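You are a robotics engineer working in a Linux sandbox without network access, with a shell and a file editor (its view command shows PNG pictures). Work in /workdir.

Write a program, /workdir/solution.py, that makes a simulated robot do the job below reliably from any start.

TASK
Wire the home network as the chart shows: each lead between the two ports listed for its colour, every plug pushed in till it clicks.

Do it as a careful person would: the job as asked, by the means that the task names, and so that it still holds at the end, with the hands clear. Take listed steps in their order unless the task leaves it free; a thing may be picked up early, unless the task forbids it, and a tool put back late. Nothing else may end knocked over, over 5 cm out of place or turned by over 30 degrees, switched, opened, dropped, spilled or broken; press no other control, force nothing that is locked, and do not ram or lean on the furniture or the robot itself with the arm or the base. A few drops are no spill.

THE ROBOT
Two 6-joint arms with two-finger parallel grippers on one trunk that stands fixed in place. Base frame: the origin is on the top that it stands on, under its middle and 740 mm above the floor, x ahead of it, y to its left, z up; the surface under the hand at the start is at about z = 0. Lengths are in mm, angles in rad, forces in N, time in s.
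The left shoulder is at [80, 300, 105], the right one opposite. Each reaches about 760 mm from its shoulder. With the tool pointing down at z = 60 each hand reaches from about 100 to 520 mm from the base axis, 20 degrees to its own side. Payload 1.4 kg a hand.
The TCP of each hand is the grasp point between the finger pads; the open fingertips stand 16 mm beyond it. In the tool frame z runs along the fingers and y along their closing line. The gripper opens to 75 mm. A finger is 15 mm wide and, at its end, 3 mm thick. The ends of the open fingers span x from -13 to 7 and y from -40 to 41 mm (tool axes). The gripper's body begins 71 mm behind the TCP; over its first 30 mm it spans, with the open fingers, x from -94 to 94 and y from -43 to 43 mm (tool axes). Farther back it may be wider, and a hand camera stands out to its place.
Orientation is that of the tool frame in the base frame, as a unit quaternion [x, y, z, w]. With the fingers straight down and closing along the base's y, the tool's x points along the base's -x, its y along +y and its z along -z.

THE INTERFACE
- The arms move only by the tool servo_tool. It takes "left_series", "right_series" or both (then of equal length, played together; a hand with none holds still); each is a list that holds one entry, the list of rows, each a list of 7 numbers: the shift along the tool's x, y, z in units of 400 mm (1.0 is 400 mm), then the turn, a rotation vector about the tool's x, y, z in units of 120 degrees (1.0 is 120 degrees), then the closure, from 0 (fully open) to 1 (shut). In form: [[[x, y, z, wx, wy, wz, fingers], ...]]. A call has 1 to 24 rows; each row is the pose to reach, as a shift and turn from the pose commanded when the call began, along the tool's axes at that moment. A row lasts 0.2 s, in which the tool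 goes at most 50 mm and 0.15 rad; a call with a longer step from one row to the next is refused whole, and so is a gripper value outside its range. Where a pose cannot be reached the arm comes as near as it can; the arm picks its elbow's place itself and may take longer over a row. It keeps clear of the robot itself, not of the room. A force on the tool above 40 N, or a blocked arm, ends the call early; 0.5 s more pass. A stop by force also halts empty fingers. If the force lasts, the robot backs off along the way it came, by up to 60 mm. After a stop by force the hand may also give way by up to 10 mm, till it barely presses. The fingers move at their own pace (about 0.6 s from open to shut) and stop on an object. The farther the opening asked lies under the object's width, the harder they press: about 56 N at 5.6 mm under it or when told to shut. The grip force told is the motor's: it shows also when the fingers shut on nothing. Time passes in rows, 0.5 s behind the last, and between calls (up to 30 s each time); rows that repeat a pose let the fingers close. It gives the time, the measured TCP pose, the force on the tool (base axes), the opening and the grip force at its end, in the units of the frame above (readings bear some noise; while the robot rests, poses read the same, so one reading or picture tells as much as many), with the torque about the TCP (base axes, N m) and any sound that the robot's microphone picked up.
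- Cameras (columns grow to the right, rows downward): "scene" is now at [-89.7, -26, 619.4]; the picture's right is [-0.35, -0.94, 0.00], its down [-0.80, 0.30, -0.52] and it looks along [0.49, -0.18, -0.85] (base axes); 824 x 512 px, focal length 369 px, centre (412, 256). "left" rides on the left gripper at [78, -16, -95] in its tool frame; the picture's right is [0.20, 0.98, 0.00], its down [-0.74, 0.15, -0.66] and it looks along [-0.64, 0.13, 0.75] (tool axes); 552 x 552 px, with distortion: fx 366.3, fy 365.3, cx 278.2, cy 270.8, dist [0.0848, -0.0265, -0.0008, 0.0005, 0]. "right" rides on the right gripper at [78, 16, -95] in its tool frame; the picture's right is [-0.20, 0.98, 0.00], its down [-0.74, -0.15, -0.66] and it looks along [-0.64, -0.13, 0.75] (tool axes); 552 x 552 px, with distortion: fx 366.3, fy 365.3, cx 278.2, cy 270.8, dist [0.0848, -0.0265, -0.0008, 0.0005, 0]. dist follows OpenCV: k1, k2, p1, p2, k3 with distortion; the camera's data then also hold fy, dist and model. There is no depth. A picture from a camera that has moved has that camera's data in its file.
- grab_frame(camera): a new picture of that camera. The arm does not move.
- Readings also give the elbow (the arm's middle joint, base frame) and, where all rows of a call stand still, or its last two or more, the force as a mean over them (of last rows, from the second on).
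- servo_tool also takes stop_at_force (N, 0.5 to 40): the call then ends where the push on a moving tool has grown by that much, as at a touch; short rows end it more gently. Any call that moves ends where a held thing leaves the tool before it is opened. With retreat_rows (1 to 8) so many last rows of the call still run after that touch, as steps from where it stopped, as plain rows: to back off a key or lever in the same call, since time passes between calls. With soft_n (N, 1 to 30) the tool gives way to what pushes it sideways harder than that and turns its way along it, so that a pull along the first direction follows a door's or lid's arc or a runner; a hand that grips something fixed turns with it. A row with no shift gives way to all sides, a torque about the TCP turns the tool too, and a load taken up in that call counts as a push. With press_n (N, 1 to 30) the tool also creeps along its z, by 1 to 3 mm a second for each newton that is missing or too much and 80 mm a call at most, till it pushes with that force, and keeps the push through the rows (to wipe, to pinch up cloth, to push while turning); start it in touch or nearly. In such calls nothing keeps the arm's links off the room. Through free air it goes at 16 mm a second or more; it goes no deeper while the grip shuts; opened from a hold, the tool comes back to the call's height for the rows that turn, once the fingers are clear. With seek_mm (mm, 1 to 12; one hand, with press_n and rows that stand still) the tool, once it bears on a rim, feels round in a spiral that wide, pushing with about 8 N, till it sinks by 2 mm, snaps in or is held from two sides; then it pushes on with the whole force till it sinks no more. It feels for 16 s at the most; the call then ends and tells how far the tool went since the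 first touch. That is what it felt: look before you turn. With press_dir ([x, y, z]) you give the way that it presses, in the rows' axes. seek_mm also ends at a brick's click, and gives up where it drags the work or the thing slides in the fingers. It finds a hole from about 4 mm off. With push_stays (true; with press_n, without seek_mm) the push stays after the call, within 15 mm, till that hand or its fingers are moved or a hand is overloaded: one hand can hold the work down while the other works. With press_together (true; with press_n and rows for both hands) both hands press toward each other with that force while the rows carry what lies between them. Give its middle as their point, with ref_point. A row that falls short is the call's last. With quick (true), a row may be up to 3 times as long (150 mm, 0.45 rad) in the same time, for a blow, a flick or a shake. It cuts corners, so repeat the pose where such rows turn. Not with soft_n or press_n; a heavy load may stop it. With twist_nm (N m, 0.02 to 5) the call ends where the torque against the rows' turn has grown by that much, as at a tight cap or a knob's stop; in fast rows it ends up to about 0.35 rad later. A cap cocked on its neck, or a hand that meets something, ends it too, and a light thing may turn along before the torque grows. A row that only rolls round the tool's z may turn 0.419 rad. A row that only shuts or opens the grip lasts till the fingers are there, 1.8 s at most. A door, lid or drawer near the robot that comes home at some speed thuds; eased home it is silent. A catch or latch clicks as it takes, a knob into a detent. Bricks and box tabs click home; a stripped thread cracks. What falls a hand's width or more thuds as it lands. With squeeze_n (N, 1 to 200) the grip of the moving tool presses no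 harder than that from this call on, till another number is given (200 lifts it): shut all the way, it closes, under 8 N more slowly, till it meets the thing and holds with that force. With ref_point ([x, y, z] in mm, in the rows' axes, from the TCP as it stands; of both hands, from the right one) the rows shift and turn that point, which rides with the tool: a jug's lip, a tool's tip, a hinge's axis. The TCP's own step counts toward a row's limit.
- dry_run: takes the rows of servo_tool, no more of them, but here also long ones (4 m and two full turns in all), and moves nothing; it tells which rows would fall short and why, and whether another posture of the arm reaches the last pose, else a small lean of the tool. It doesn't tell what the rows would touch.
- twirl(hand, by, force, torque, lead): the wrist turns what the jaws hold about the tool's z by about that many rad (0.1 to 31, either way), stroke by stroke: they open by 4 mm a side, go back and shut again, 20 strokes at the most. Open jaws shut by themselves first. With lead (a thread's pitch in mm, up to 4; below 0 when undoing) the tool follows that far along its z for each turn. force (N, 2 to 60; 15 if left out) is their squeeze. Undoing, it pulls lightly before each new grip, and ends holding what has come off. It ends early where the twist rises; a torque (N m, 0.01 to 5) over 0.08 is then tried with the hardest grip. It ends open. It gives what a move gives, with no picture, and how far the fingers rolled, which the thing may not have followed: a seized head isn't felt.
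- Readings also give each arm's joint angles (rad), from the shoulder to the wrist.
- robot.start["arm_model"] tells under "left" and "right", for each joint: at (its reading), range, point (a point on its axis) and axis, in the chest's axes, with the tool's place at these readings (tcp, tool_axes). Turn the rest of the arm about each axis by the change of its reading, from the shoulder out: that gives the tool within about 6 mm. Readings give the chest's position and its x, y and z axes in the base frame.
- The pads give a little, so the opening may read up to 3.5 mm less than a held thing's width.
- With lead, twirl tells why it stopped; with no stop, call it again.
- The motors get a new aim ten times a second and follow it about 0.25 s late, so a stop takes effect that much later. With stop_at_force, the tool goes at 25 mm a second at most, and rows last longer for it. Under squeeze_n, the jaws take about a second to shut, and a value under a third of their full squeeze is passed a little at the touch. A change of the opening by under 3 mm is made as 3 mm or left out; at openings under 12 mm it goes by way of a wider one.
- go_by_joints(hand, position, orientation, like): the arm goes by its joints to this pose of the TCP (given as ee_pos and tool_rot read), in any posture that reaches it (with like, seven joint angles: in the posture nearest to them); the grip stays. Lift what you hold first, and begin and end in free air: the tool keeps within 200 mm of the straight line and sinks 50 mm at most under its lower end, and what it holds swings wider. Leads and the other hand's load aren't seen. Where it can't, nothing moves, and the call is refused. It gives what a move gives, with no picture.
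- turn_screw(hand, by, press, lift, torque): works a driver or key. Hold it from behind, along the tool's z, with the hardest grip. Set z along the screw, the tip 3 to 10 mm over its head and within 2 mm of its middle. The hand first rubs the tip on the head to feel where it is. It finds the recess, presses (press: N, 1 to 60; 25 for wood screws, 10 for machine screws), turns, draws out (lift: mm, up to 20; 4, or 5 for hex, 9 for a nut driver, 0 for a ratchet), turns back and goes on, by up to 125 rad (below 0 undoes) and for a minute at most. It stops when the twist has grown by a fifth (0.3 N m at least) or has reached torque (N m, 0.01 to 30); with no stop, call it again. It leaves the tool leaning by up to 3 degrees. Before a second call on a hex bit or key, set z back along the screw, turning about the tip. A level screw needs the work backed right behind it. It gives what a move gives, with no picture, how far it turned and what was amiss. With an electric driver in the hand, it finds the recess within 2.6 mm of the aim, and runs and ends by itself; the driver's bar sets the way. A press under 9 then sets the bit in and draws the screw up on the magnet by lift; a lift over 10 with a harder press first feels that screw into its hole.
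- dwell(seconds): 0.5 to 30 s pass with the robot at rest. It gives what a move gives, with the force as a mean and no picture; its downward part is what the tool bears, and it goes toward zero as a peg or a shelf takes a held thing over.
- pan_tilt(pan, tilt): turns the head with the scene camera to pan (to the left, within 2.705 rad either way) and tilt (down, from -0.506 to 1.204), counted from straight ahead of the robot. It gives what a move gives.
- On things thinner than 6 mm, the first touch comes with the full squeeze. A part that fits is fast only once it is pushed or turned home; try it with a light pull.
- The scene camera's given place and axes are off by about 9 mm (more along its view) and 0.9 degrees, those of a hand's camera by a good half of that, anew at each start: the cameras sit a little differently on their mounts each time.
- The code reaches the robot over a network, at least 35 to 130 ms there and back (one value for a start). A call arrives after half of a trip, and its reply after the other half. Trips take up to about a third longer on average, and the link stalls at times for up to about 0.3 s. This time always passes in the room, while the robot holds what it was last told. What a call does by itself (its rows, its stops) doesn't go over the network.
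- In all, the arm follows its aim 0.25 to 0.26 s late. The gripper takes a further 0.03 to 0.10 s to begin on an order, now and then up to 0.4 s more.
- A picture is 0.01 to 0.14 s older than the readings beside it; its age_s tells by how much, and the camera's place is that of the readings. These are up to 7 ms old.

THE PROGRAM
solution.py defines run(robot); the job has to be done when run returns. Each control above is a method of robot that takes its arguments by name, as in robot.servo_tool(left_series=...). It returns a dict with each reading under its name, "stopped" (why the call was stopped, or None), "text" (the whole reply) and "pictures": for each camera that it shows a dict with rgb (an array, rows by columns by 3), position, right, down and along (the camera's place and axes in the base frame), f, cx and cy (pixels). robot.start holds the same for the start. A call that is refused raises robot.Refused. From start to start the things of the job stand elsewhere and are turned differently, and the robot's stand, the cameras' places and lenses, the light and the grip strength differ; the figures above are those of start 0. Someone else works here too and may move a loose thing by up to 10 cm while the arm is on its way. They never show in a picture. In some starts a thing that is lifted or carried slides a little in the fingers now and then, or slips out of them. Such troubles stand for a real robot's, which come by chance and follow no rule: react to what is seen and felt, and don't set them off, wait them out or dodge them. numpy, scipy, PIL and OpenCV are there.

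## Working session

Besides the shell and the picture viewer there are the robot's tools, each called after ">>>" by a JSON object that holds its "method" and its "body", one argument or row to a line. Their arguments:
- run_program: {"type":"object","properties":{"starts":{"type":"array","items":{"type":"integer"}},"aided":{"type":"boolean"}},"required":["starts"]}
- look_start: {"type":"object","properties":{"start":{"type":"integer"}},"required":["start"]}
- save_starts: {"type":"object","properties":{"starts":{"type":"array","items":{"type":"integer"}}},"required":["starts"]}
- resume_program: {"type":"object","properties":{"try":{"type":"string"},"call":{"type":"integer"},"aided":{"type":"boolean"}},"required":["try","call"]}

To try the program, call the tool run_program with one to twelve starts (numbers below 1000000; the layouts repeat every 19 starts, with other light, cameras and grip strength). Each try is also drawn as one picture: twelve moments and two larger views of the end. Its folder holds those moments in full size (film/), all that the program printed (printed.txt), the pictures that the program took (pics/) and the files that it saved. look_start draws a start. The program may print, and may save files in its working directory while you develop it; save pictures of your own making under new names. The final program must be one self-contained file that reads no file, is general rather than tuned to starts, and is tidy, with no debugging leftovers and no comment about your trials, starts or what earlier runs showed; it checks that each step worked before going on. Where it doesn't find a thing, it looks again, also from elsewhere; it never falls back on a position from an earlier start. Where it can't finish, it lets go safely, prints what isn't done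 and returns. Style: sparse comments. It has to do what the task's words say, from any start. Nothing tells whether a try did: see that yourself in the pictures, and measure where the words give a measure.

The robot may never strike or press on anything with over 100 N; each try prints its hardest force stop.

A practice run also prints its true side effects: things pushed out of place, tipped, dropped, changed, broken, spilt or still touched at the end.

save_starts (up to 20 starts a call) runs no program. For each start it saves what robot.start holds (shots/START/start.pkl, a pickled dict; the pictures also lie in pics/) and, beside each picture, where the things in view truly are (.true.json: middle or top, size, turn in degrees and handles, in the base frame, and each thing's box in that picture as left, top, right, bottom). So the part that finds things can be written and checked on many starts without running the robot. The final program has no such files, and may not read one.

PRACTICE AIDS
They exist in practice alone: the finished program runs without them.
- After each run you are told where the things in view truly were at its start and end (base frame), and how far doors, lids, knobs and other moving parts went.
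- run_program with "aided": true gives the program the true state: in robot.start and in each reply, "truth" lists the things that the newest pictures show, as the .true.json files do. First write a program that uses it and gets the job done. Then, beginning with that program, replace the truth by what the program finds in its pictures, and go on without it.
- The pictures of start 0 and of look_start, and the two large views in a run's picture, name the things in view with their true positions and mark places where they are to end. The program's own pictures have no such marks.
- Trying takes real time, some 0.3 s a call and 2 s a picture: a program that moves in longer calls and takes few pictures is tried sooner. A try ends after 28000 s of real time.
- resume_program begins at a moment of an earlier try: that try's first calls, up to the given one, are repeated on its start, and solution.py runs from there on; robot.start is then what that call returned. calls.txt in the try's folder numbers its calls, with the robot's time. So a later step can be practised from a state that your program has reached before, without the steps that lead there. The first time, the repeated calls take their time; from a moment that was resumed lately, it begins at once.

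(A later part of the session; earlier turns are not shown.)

View /workdir/v/m.png

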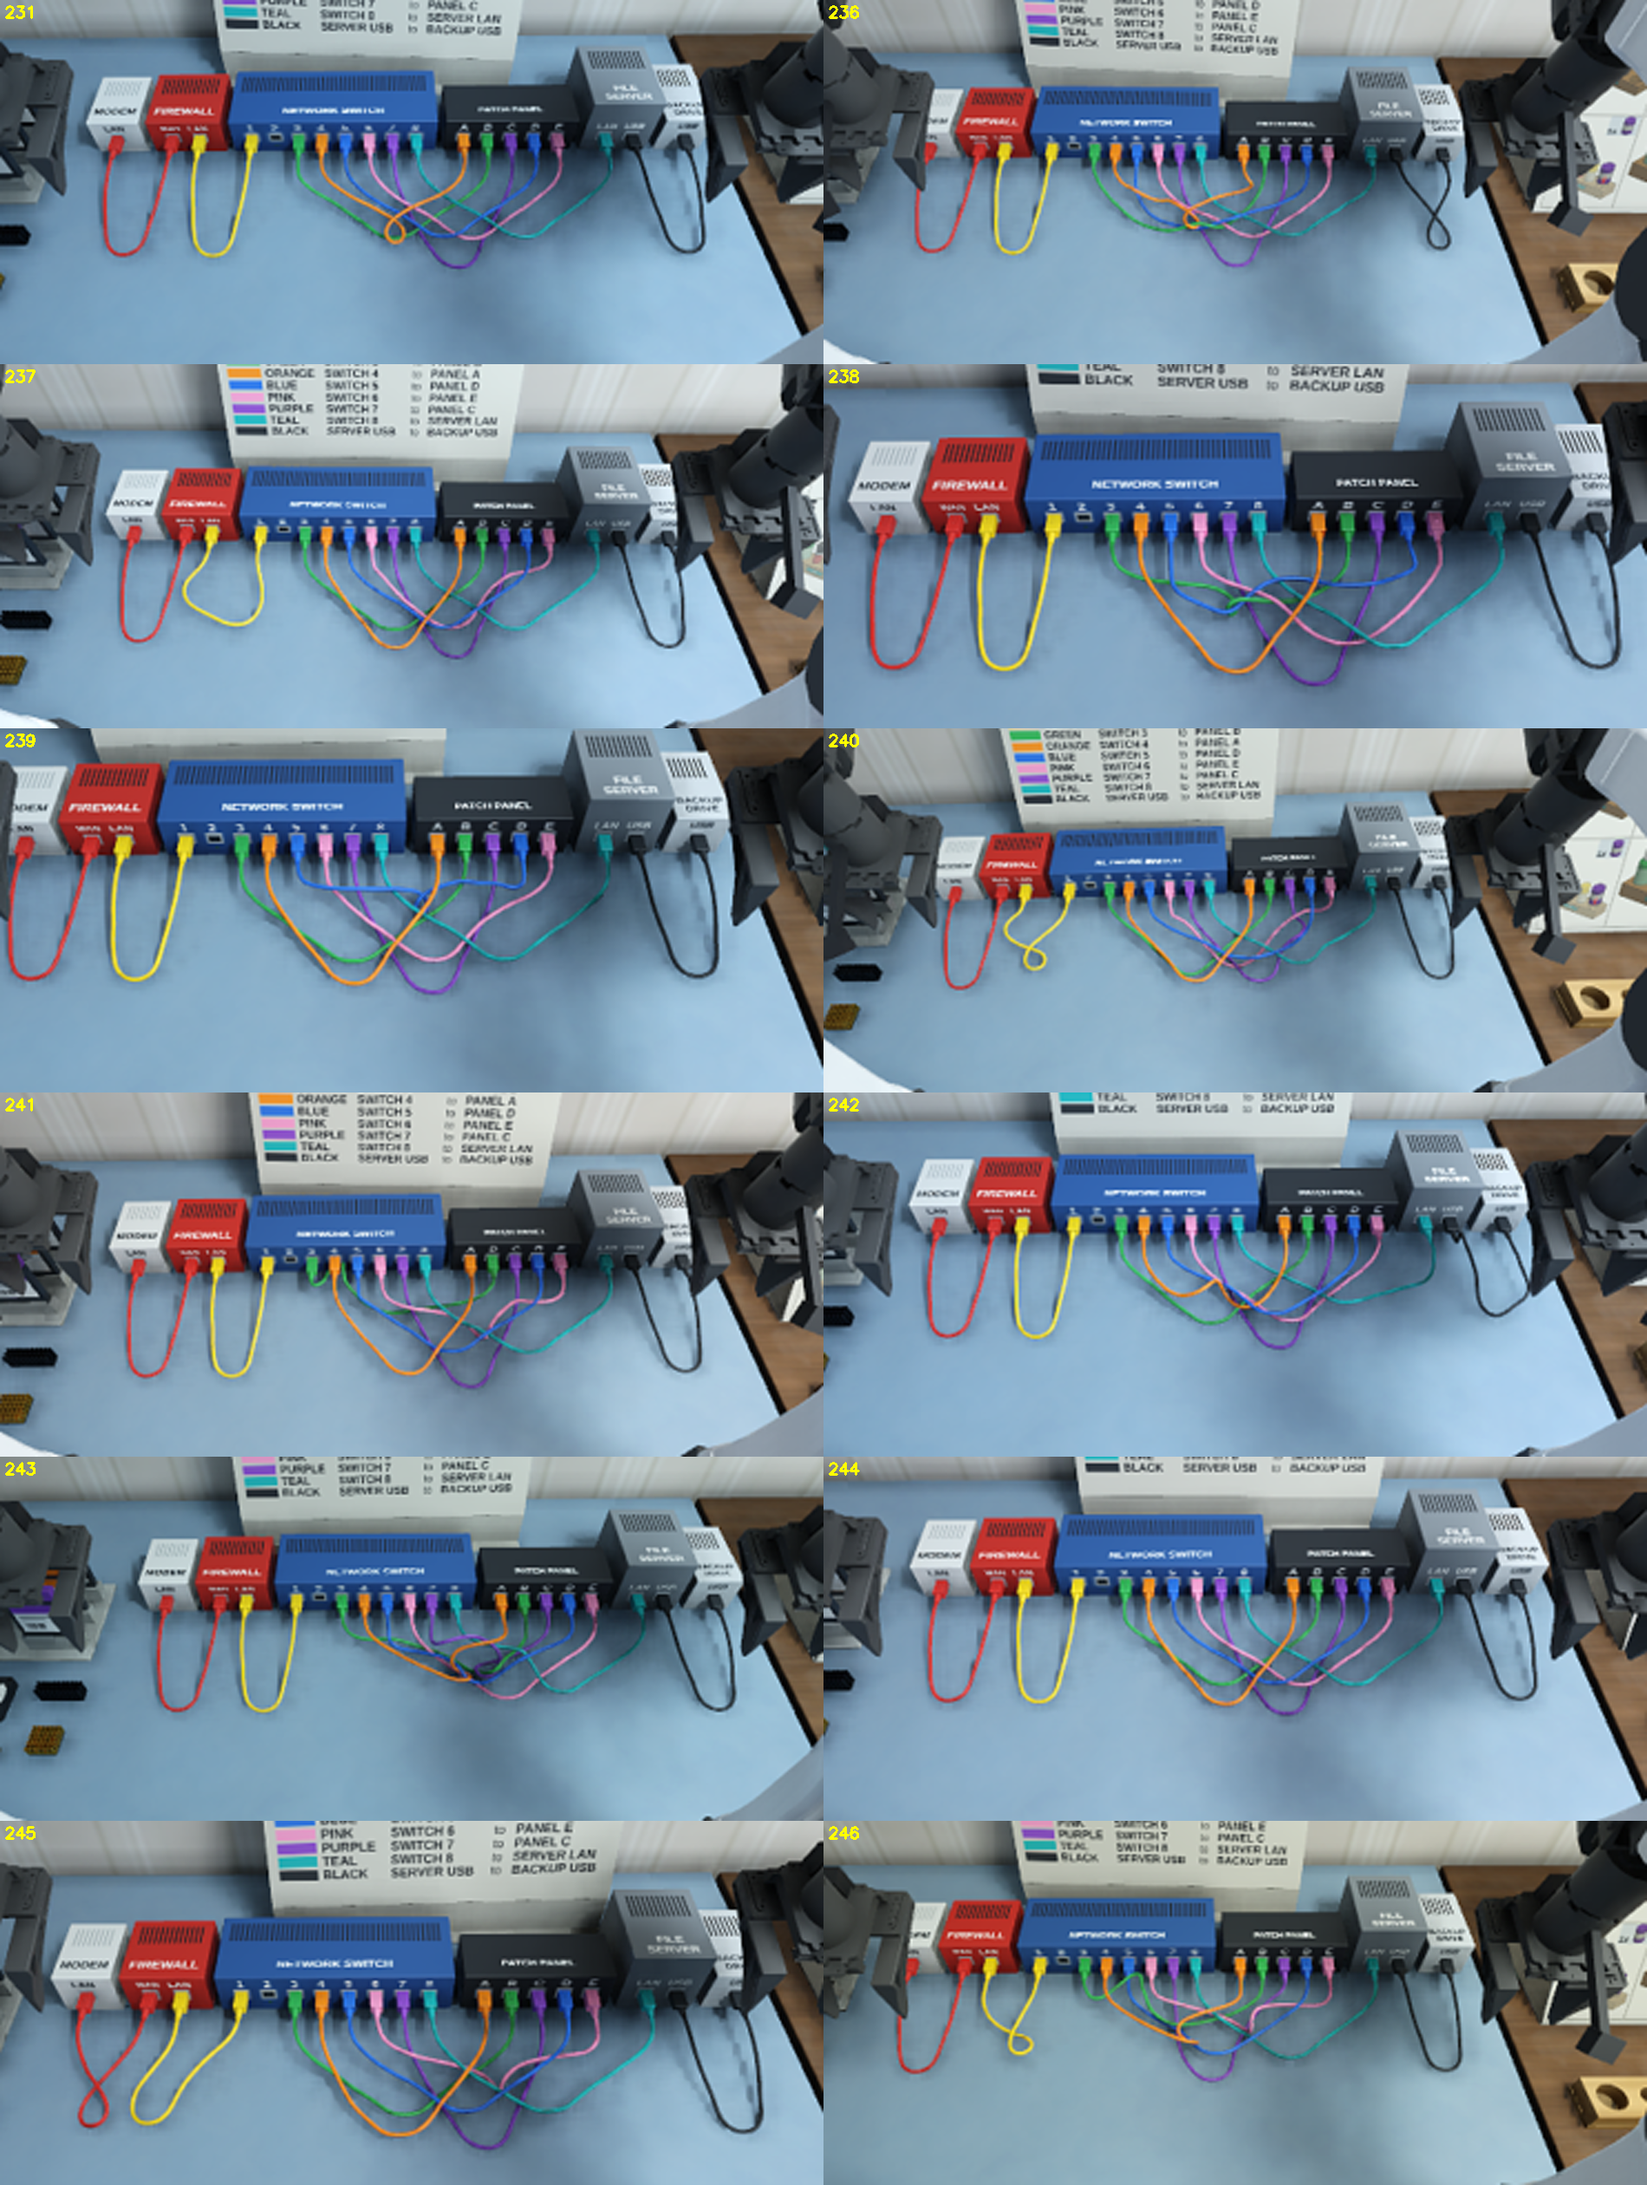

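```bash
cd /workdir/dev; cat ends.py; ls ../runs/056_start231 ../runs/056_start231/film; sed -n 1,140p ../solution.py
```

```text
# python ends.py NNN cols : the last film moment of each try, cropped to the row
import sys,glob,cv2,numpy as np
from view import tile
ims=[];lab=[]
for d in sorted(glob.glob(f'/workdir/runs/{sys.argv[1]}_start*')):
    i=cv2.imread(sorted(glob.glob(d+'/film/*.png'))[-1]);h,w=i.shape[:2]
    c=i[int(.25*h):int(.66*h),int(.24*w):int(.82*w)];f=950/c.shape[1]
    ims.append(cv2.resize(c,None,fx=f,fy=f,interpolation=cv2.INTER_CUBIC));lab.append(d.split('start')[-1])
lo=int(sys.argv[3]) if len(sys.argv)>3 else 0
tile(ims[lo:lo+12],int(sys.argv[2]),labels=lab[lo:])
../runs/056_start231:
calls.txt
film
film.png
pics
printed.txt
solution.py

../runs/056_start231/film:
00_0s.png
01_96s.png
02_187s.png
03_297s.png
04_526s.png
05_693s.png
06_789s.png
07_956s.png
08_1205s.png
09_1330s.png
10_1461s.png
11_1591s.png
"""Wires the home network: nine leads, each between the two ports that the chart lists.

Lengths are in mm. Poses are 4x4 matrices. The row frame stands on the table under the middle
of the switch's face: x into the devices, y to the left, z up. A plug's frame is at the tip of
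its nose: x the way it points, z toward its latch.
"""
import time
from contextlib import contextmanager, suppress

import cv2
import numpy as np
from scipy.ndimage import gaussian_filter1d
from scipy.spatial.transform import Rotation

CHART = {
    "red": ("modem LAN", "firewall WAN"),
    "yellow": ("firewall LAN", "switch 1"),
    "green": ("switch 3", "panel B"),
    "orange": ("switch 4", "panel A"),
    "blue": ("switch 5", "panel D"),
    "pink": ("switch 6", "panel E"),
    "purple": ("switch 7", "panel C"),
    "teal": ("switch 8", "server LAN"),
    "black": ("server USB", "backup USB"),
}

# The equipment: each port's y, and each device's left and right y, height and colour.
PORTS = {
    "modem LAN": 289.8, "firewall WAN": 215.4, "firewall LAN": 179.1,
    **{f"switch {i + 1}": 109.2 - 31.2 * i for i in range(8)},
    **{f"panel {c}": -173.0 - 31.2 * i for i, c in enumerate("ABCDE")},
    "server LAN": -360.8, "server USB": -397.1, "backup USB": -467.8,
}
DEVICES = {
    "modem": (322.8, 256.0, 54.4, (215, 215, 215)),
    "firewall": (245.9, 147.9, 54.4, (190, 35, 35)),
    "switch": (137.7, -138.0, 54.3, (30, 70, 160)),
    "panel": (-148.3, -322.6, 54.3, (30, 30, 32)),
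    "server": (-332.9, -425.0, 83.2, (115, 120, 128)),
    "backup": (-435.6, -499.0, 54.1, (200, 200, 205)),
}
PORT_Z = 27.5
PORT_FRAME = (18.7, 16.8)
PORT_HOLE = {False: (13.0, 9.0), True: (13.1, 5.5)}

DEG = np.pi / 180


def unit(v):
    v = np.asarray(v, float)
    return v / np.maximum(np.linalg.norm(v, axis=-1, keepdims=True), 1e-12)


def pose(rot=None, pos=(0, 0, 0)):
    T = np.eye(4)
    if rot is not None:
        T[:3, :3] = rot
    T[:3, 3] = pos
    return T


def shift(x=0.0, y=0.0, z=0.0):
    return pose(None, (x, y, z))


def twist(v):
    """The pose of a six-vector: shift, then rotation vector."""
    return pose(cv2.Rodrigues(np.asarray(v[3:6], float))[0], v[:3])


def untwist(T):
    return np.r_[T[:3, 3], Rotation.from_matrix(T[:3, :3]).as_rotvec()]


def turn(yaw=0.0, pitch=0.0, roll=0.0):
    return pose(Rotation.from_euler("ZYX", [yaw, pitch, roll]).as_matrix())


def angles(T):
    return Rotation.from_matrix(T[:3, :3]).as_euler("ZYX")


def inv(T):
    return pose(T[:3, :3].T, -T[:3, :3].T @ T[:3, 3])


def carry(T, points):
    return np.asarray(points, float) @ T[:3, :3].T + T[:3, 3]


def wrap(a):
    return (a + np.pi) % (2 * np.pi) - np.pi


def sample(image, uv):
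    flat = np.asarray(uv, np.float32).reshape(-1, uv.shape[-2], 2)
    out = cv2.remap(image, flat, None, cv2.INTER_LINEAR, borderMode=cv2.BORDER_REPLICATE)
    return out.reshape(uv.shape[:-1] + image.shape[2:])


class View:
    """A picture, turned upright, with its lens and the camera's pose in the frame in use."""

    def __init__(self, picture):
        self.rgb = np.asarray(picture["rgb"])
        self.size = np.array(self.rgb.shape[1::-1])
        self.focal = np.array([picture["f"], picture.get("fy", picture["f"])], float)
        self.centre = np.array([picture["cx"], picture["cy"]], float)
        self.dist = np.array(picture.get("dist", np.zeros(5)), float)
        axes = np.array([picture["right"], picture["down"], picture["along"]], float).T
        self.on_hand = "dist" in picture
        if self.on_hand:
            self.rgb = self.rgb[::-1, ::-1]
            self.centre = self.size - 1 - self.centre
            self.dist = self.dist * [1, 1, -1, -1, 1]
            axes = axes * [-1, -1, 1]
        self.rgb = np.ascontiguousarray(self.rgb, np.float32)
        self.told = pose(Rotation.from_matrix(axes).as_matrix(), picture["position"])
        self.T = self.told
        self.hidden = np.zeros(self.rgb.shape[:2], np.uint8)

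    def pixels(self, X):
        depth = np.maximum(X[..., 2], 1.0)
        x, y = X[..., 0] / depth, X[..., 1] / depth
        k1, k2, p1, p2, k3 = self.dist
        r2 = np.minimum(x * x + y * y, 1.6)
        gain = 1 + r2 * (k1 + r2 * (k2 + r2 * k3))
        u = x * gain + 2 * p1 * x * y + p2 * (r2 + 2 * x * x)
        v = y * gain + 2 * p2 * x * y + p1 * (r2 + 2 * y * y)
        return np.stack([u, v], -1) * self.focal + self.centre

    def project(self, points):
        return self.pixels(carry(inv(self.T), points))

    def on_plane(self, uv, z):
        K = np.array([[self.focal[0], 0, self.centre[0]], [0, self.focal[1], self.centre[1]], [0, 0, 1]])
        xy = cv2.undistortPoints(np.asarray(uv, float).reshape(-1, 1, 2), K, self.dist)[:, 0]
        rays = np.c_[xy, np.ones(len(xy))] @ self.T[:3, :3].T
        return self.T[:3, 3] + rays * ((z - self.T[2, 3]) / np.minimum(rays[:, 2], -1e-3))[:, None]
```

```bash
cd /workdir/runs; head -c 1500 056_start231/calls.txt; echo; for d in 056_*; do cmp -s $d/solution.py ../solution.py && s=same || s=DIFF; echo "$d $s calls=$(wc -l < $d/calls.txt) click=$(grep -ci click $d/calls.txt) thud=$(grep -ci thud $d/calls.txt) stopped=$(grep -ci 'stop' $d/calls.txt) left=$(grep -ciE 'slip|leaves|left the' $d/calls.txt)"; done
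```

```text
1 1.2 s pan_tilt
2 1.3 s grab_frame
3 3.9 s go_by_joints
4 5.9 s servo_tool
5 5.9 s grab_frame
6 8.3 s servo_tool
7 8.4 s grab_frame
8 11.2 s servo_tool
9 11.2 s grab_frame
10 13.6 s servo_tool
11 13.7 s grab_frame
12 29.4 s servo_tool
13 30.2 s go_by_joints
14 31.9 s servo_tool
15 32.0 s grab_frame
16 34.6 s servo_tool
17 34.7 s grab_frame
18 37.1 s servo_tool
19 37.1 s grab_frame
20 39.4 s servo_tool
21 39.4 s grab_frame
22 55.2 s servo_tool
23 55.3 s grab_frame
24 66.6 s servo_tool
25 66.7 s grab_frame
26 71.4 s servo_tool
27 71.5 s grab_frame
28 74.3 s servo_tool
29 76.5 s servo_tool
30 76.6 s grab_frame
31 77.4 s servo_tool
32 79.8 s servo_tool
33 80.6 s servo_tool
34 82.1 s servo_tool
35 82.9 s servo_tool
36 83.0 s grab_frame
37 84.2 s servo_tool
38 87.8 s servo_tool
39 90.0 s servo_tool
40 91.3 s servo_tool
41 92.7 s servo_tool
42 95.5 s servo_tool
43 95.6 s grab_frame
44 102.3 s servo_tool
45 102.4 s grab_frame
46 107.0 s servo_tool
47 107.0 s grab_frame
48 111.7 s servo_tool
49 111.7 s grab_frame
50 113.8 s servo_tool
51 113.9 s grab_frame
52 116.3 s servo_tool
53 117.1 s servo_tool
54 118.7 s servo_tool
55 119.4 s servo_tool
56 119.5 s grab_frame
57 120.8 s servo_tool
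58 122.7 s servo_tool
59 124.9 s servo_tool
60 126.5 s servo_tool
61 127.9 s servo_tool
62 130.1 s servo_tool
63 130.1 s grab_frame
64 135.9 s servo_tool
65 136.0 s grab_frame
66 140.0 s servo_tool
67 140.1 s grab_frame
68 144.3 s servo_tool
69 144.3 s grab_frame
70 146.8 s servo_tool
71 146.9 s grab_f
056_start231 same calls=929 click=0 thud=0 stopped=0 left=0
056_start236 same calls=944 click=0 thud=0 stopped=0 left=0
056_start237 same calls=797 click=0 thud=0 stopped=0 left=0
056_start238 same calls=815 click=0 thud=0 stopped=0 left=0
056_start239 same calls=965 click=0 thud=0 stopped=0 left=0
056_start240 same calls=1186 click=0 thud=0 stopped=0 left=0
056_start241 same calls=930 click=0 thud=0 stopped=0 left=0
056_start242 same calls=1594 click=0 thud=0 stopped=0 left=0
056_start243 same calls=954 click=0 thud=0 stopped=0 left=0
056_start244 same calls=765 click=0 thud=0 stopped=0 left=0
056_start245 same calls=1100 click=0 thud=0 stopped=0 left=0
056_start246 same calls=1171 click=0 thud=0 stopped=0 left=0
```

```bash
cd /workdir; grep -nE "open\(|imwrite|imread|pickle|truth|np\.save|np\.load|print\(" solution.py; python -m py_compile solution.py && echo ok; grep -c '#' solution.py
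```

```text
2387:                print(f"Not done: the {colour} lead is not in {port}.")
2396:        print(f"Stopped: {mishap}.")
ok
41
```

```bash
cd /workdir; grep -nE "click|seated|\.done|plugged" solution.py | head -60; sed -n 2300,2397p solution.py
```

```text
947:    def __init__(self, robot, side, base, plugged):
948:        self.robot, self.side, self.base, self.plugged = robot, side, base, plugged
952:        self.opening, self.squeeze, self.clicked, self.stopped = OPEN, FULL, False, False
970:        self.clicked |= any(sound in str(reply.get("heard")) for sound in ("snap", "click"))
1124:        for port, colour in self.plugged.items():
1195:class Unseated(Mishap):
1232:    The cords of plugged leads are off the table near the row. Dark tells whether the black lead may be near.
1235:    def __init__(self, view, colour, plug, plugged, dark):
1237:        self.plug, self.ports = level(plug), np.array([PORTS[port] for port in plugged])
1250:        hung = {other for port, other in plugged.items() if abs(PORTS[port] - plug[1, 3]) < 80} - {colour, "black"}
1407:        around = Surroundings(view, colour, plug, self.plugged, dark)
1701:                if self.clicked or seen[0] > np.clip(depth + 1.5, 2, 4.5) and np.linalg.norm(seen[1:]) < 3.8:
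1704:        raise Unseated("the plug missed its port")
1707:        """Pushes the plug on till it clicks."""
1710:            if self.clicked or not self.rock(port, force, home - 2, 3, thrust):
1712:        self.ease(port, home if self.clicked else home - 4)
1725:        """Takes a half-seated plug with the hand low behind it, which gives a harder push, and presses it on."""
1742:            if not self.clicked:
1744:        if not self.clicked and port not in self.plugged:
1745:            raise Unseated("no click")
1746:        self.plugged[port] = colour
1750:        self.clicked = False
1753:        if not (self.clicked or self.lodged(port)):
1754:            raise Unseated("the plug is not in its port")
1777:# Headings for the free leg of a lead that has one end plugged in, each with a heading for its plug.
1804:    """How far these points lie outside the bow that the lead makes once it is plugged in."""
1826:        self.robot, self.plugged, self.loose = robot, {}, {colour: [] for colour in CHART}
1850:        self.hands = [Hand(self.robot, side, self.base, self.plugged) for side in ("left", "right")]
1868:        return [port for port in CHART[colour] if port not in self.plugged]
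1939:        for port, colour in self.plugged.items():
1944:        """The line of a lead, from behind this plug or else from the end that is plugged in, if one is."""
1949:            plug = seat(next(port for port in CHART[colour] if port in self.plugged), 17)
2048:            for port in set(CHART[colour]) & set(self.plugged):
2059:            port = next(port for port in CHART[colour] if port in self.plugged)
2133:        for port in set(CHART[colour]) & set(self.plugged):
2202:            self.rebuffs[colour] += isinstance(mishap, Unseated)
2227:        anchors = [(-100, PORTS[port], PORT_Z) for port in CHART[colour] if port in self.plugged]
2335:                    if port in self.plugged and short > 3.5:
2338:                    self.plugged.pop(port, None)
2339:                elif short > 3.5 or port not in self.plugged:
2345:        hand.opening, hand.clicked = 25, False
2377:            self.inspect(list(self.plugged))
            for this, other in (plug, mate), (mate, plug):
                if this is not None and any(off_bow(bow, middle_of(this)) < -5 for bow in self.bows()):
                    with suppress(Cramped):
                        return self.fetch(colour, this, other)
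        if setbacks % 5 in (2, 4):
            return (self.move_plug if setbacks % 5 == 2 else self.fetch)(colour, plug, mate)
        try:
            hand = self.take(colour, plug, mate, port)
        except Cramped:
            return self.move_plug(colour, plug, mate)
        plug, route = level(hand.tool() @ hand.held), []
        if mate is not None and abs(mate[1, 3] - plug[1, 3]) < 100:
            # Lifted high, the lead passes over its neighbours rather than sweeping them along.
            way = PORTS[port] - plug[1, 3]
            height = HIGH if abs(way) > 140 else CARRY
            route = [raised(plug, height), shift(min(plug[0, 3], -30), plug[1, 3] + np.clip(way, -120, 120), height)]
        hand.bring(*route, shift(-30, PORTS[port], 72))
        self.tried_port = port
        return hand.plug_in(port)

    def port_view(self, port, aside=25, z=85):
        view = self.look_at(0, PORTS[port] + aside, z)
        view.hidden = view.behind_hand
        return view

    def inspect(self, ports):
        """Looks at these ports. Notes which are empty, and pushes home a plug that is only part way in."""
        view = None
        for port in sorted(ports, key=PORTS.get):
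            colour = next(colour for colour in CHART if port in CHART[colour])
            with self.attempt(colour):
                if view is None or abs(view.T[1, 3] - PORTS[port]) > 50:
                    view = self.port_view(port)
                short = shortfall(view, colour, port)
                for place in (-10, 75), (45, 75), (15, 105):
                    if port in self.plugged and short > 3.5:
                        short = min(short, shortfall(self.port_view(port, *place), colour, port))
                if short == np.inf:
                    self.plugged.pop(port, None)
                elif short > 3.5 or port not in self.plugged:
                    self.mend(port, colour)

    def mend(self, port, colour):
        grasp = grasp_pose(colour, seat(port, 8), (44 * DEG, 0.0))
        hand = self.use(max(self.hands_for(PORTS[port]), key=lambda hand: hand.reaches(grasp)))
        hand.opening, hand.clicked = 25, False
        hand.travel(shift(0, 0, 30) @ grasp)
        hand.finish(port, colour)

    def wire(self, colour, ends):
        setbacks = 0
        for _ in range(16):
            missing = len(self.open_ports(colour))
            if 2 - missing >= ends or self.searches[colour] > 2 or time.monotonic() > self.deadline:
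                break
            self.tried_port = None
            with self.attempt(colour):
                self.plug_end(colour, setbacks)
            if self.mishap and self.tried_port:
                self.inspect([self.tried_port])
            setbacks = 0 if self.tried_port else setbacks + 1
            if setbacks % 5 == 3:
                self.first[colour] = 1 - self.first[colour]
        self.searches[colour] = 0

    def wire_all(self):
        for _ in range(3):
            for step, (colour, _, ends) in enumerate(STEPS):
                if ends == 2 and self.open_ports(colour):
                    with self.attempt(colour):
                        self.clear(step)
                self.wire(colour, ends)
                if ends == 1:
                    with self.attempt(colour):
                        self.overview()
                    if not self.in_the_way(STEPS[step + 1][0], colour):
                        self.wire(colour, 2)
            self.inspect(list(self.plugged))
            if len(self.bows()) == len(CHART):
                break

    def wind_up(self):
        for hand in self.hands:
            with suppress(Mishap):
                hand.withdraw()
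        for colour in CHART:
            for port in self.open_ports(colour):
                print(f"Not done: the {colour} lead is not in {port}.")


def run(robot):
    job = Job(robot)
    try:
        job.set_up()
        job.wire_all()
    except Mishap as mishap:
        print(f"Stopped: {mishap}.")
    job.wind_up()
```

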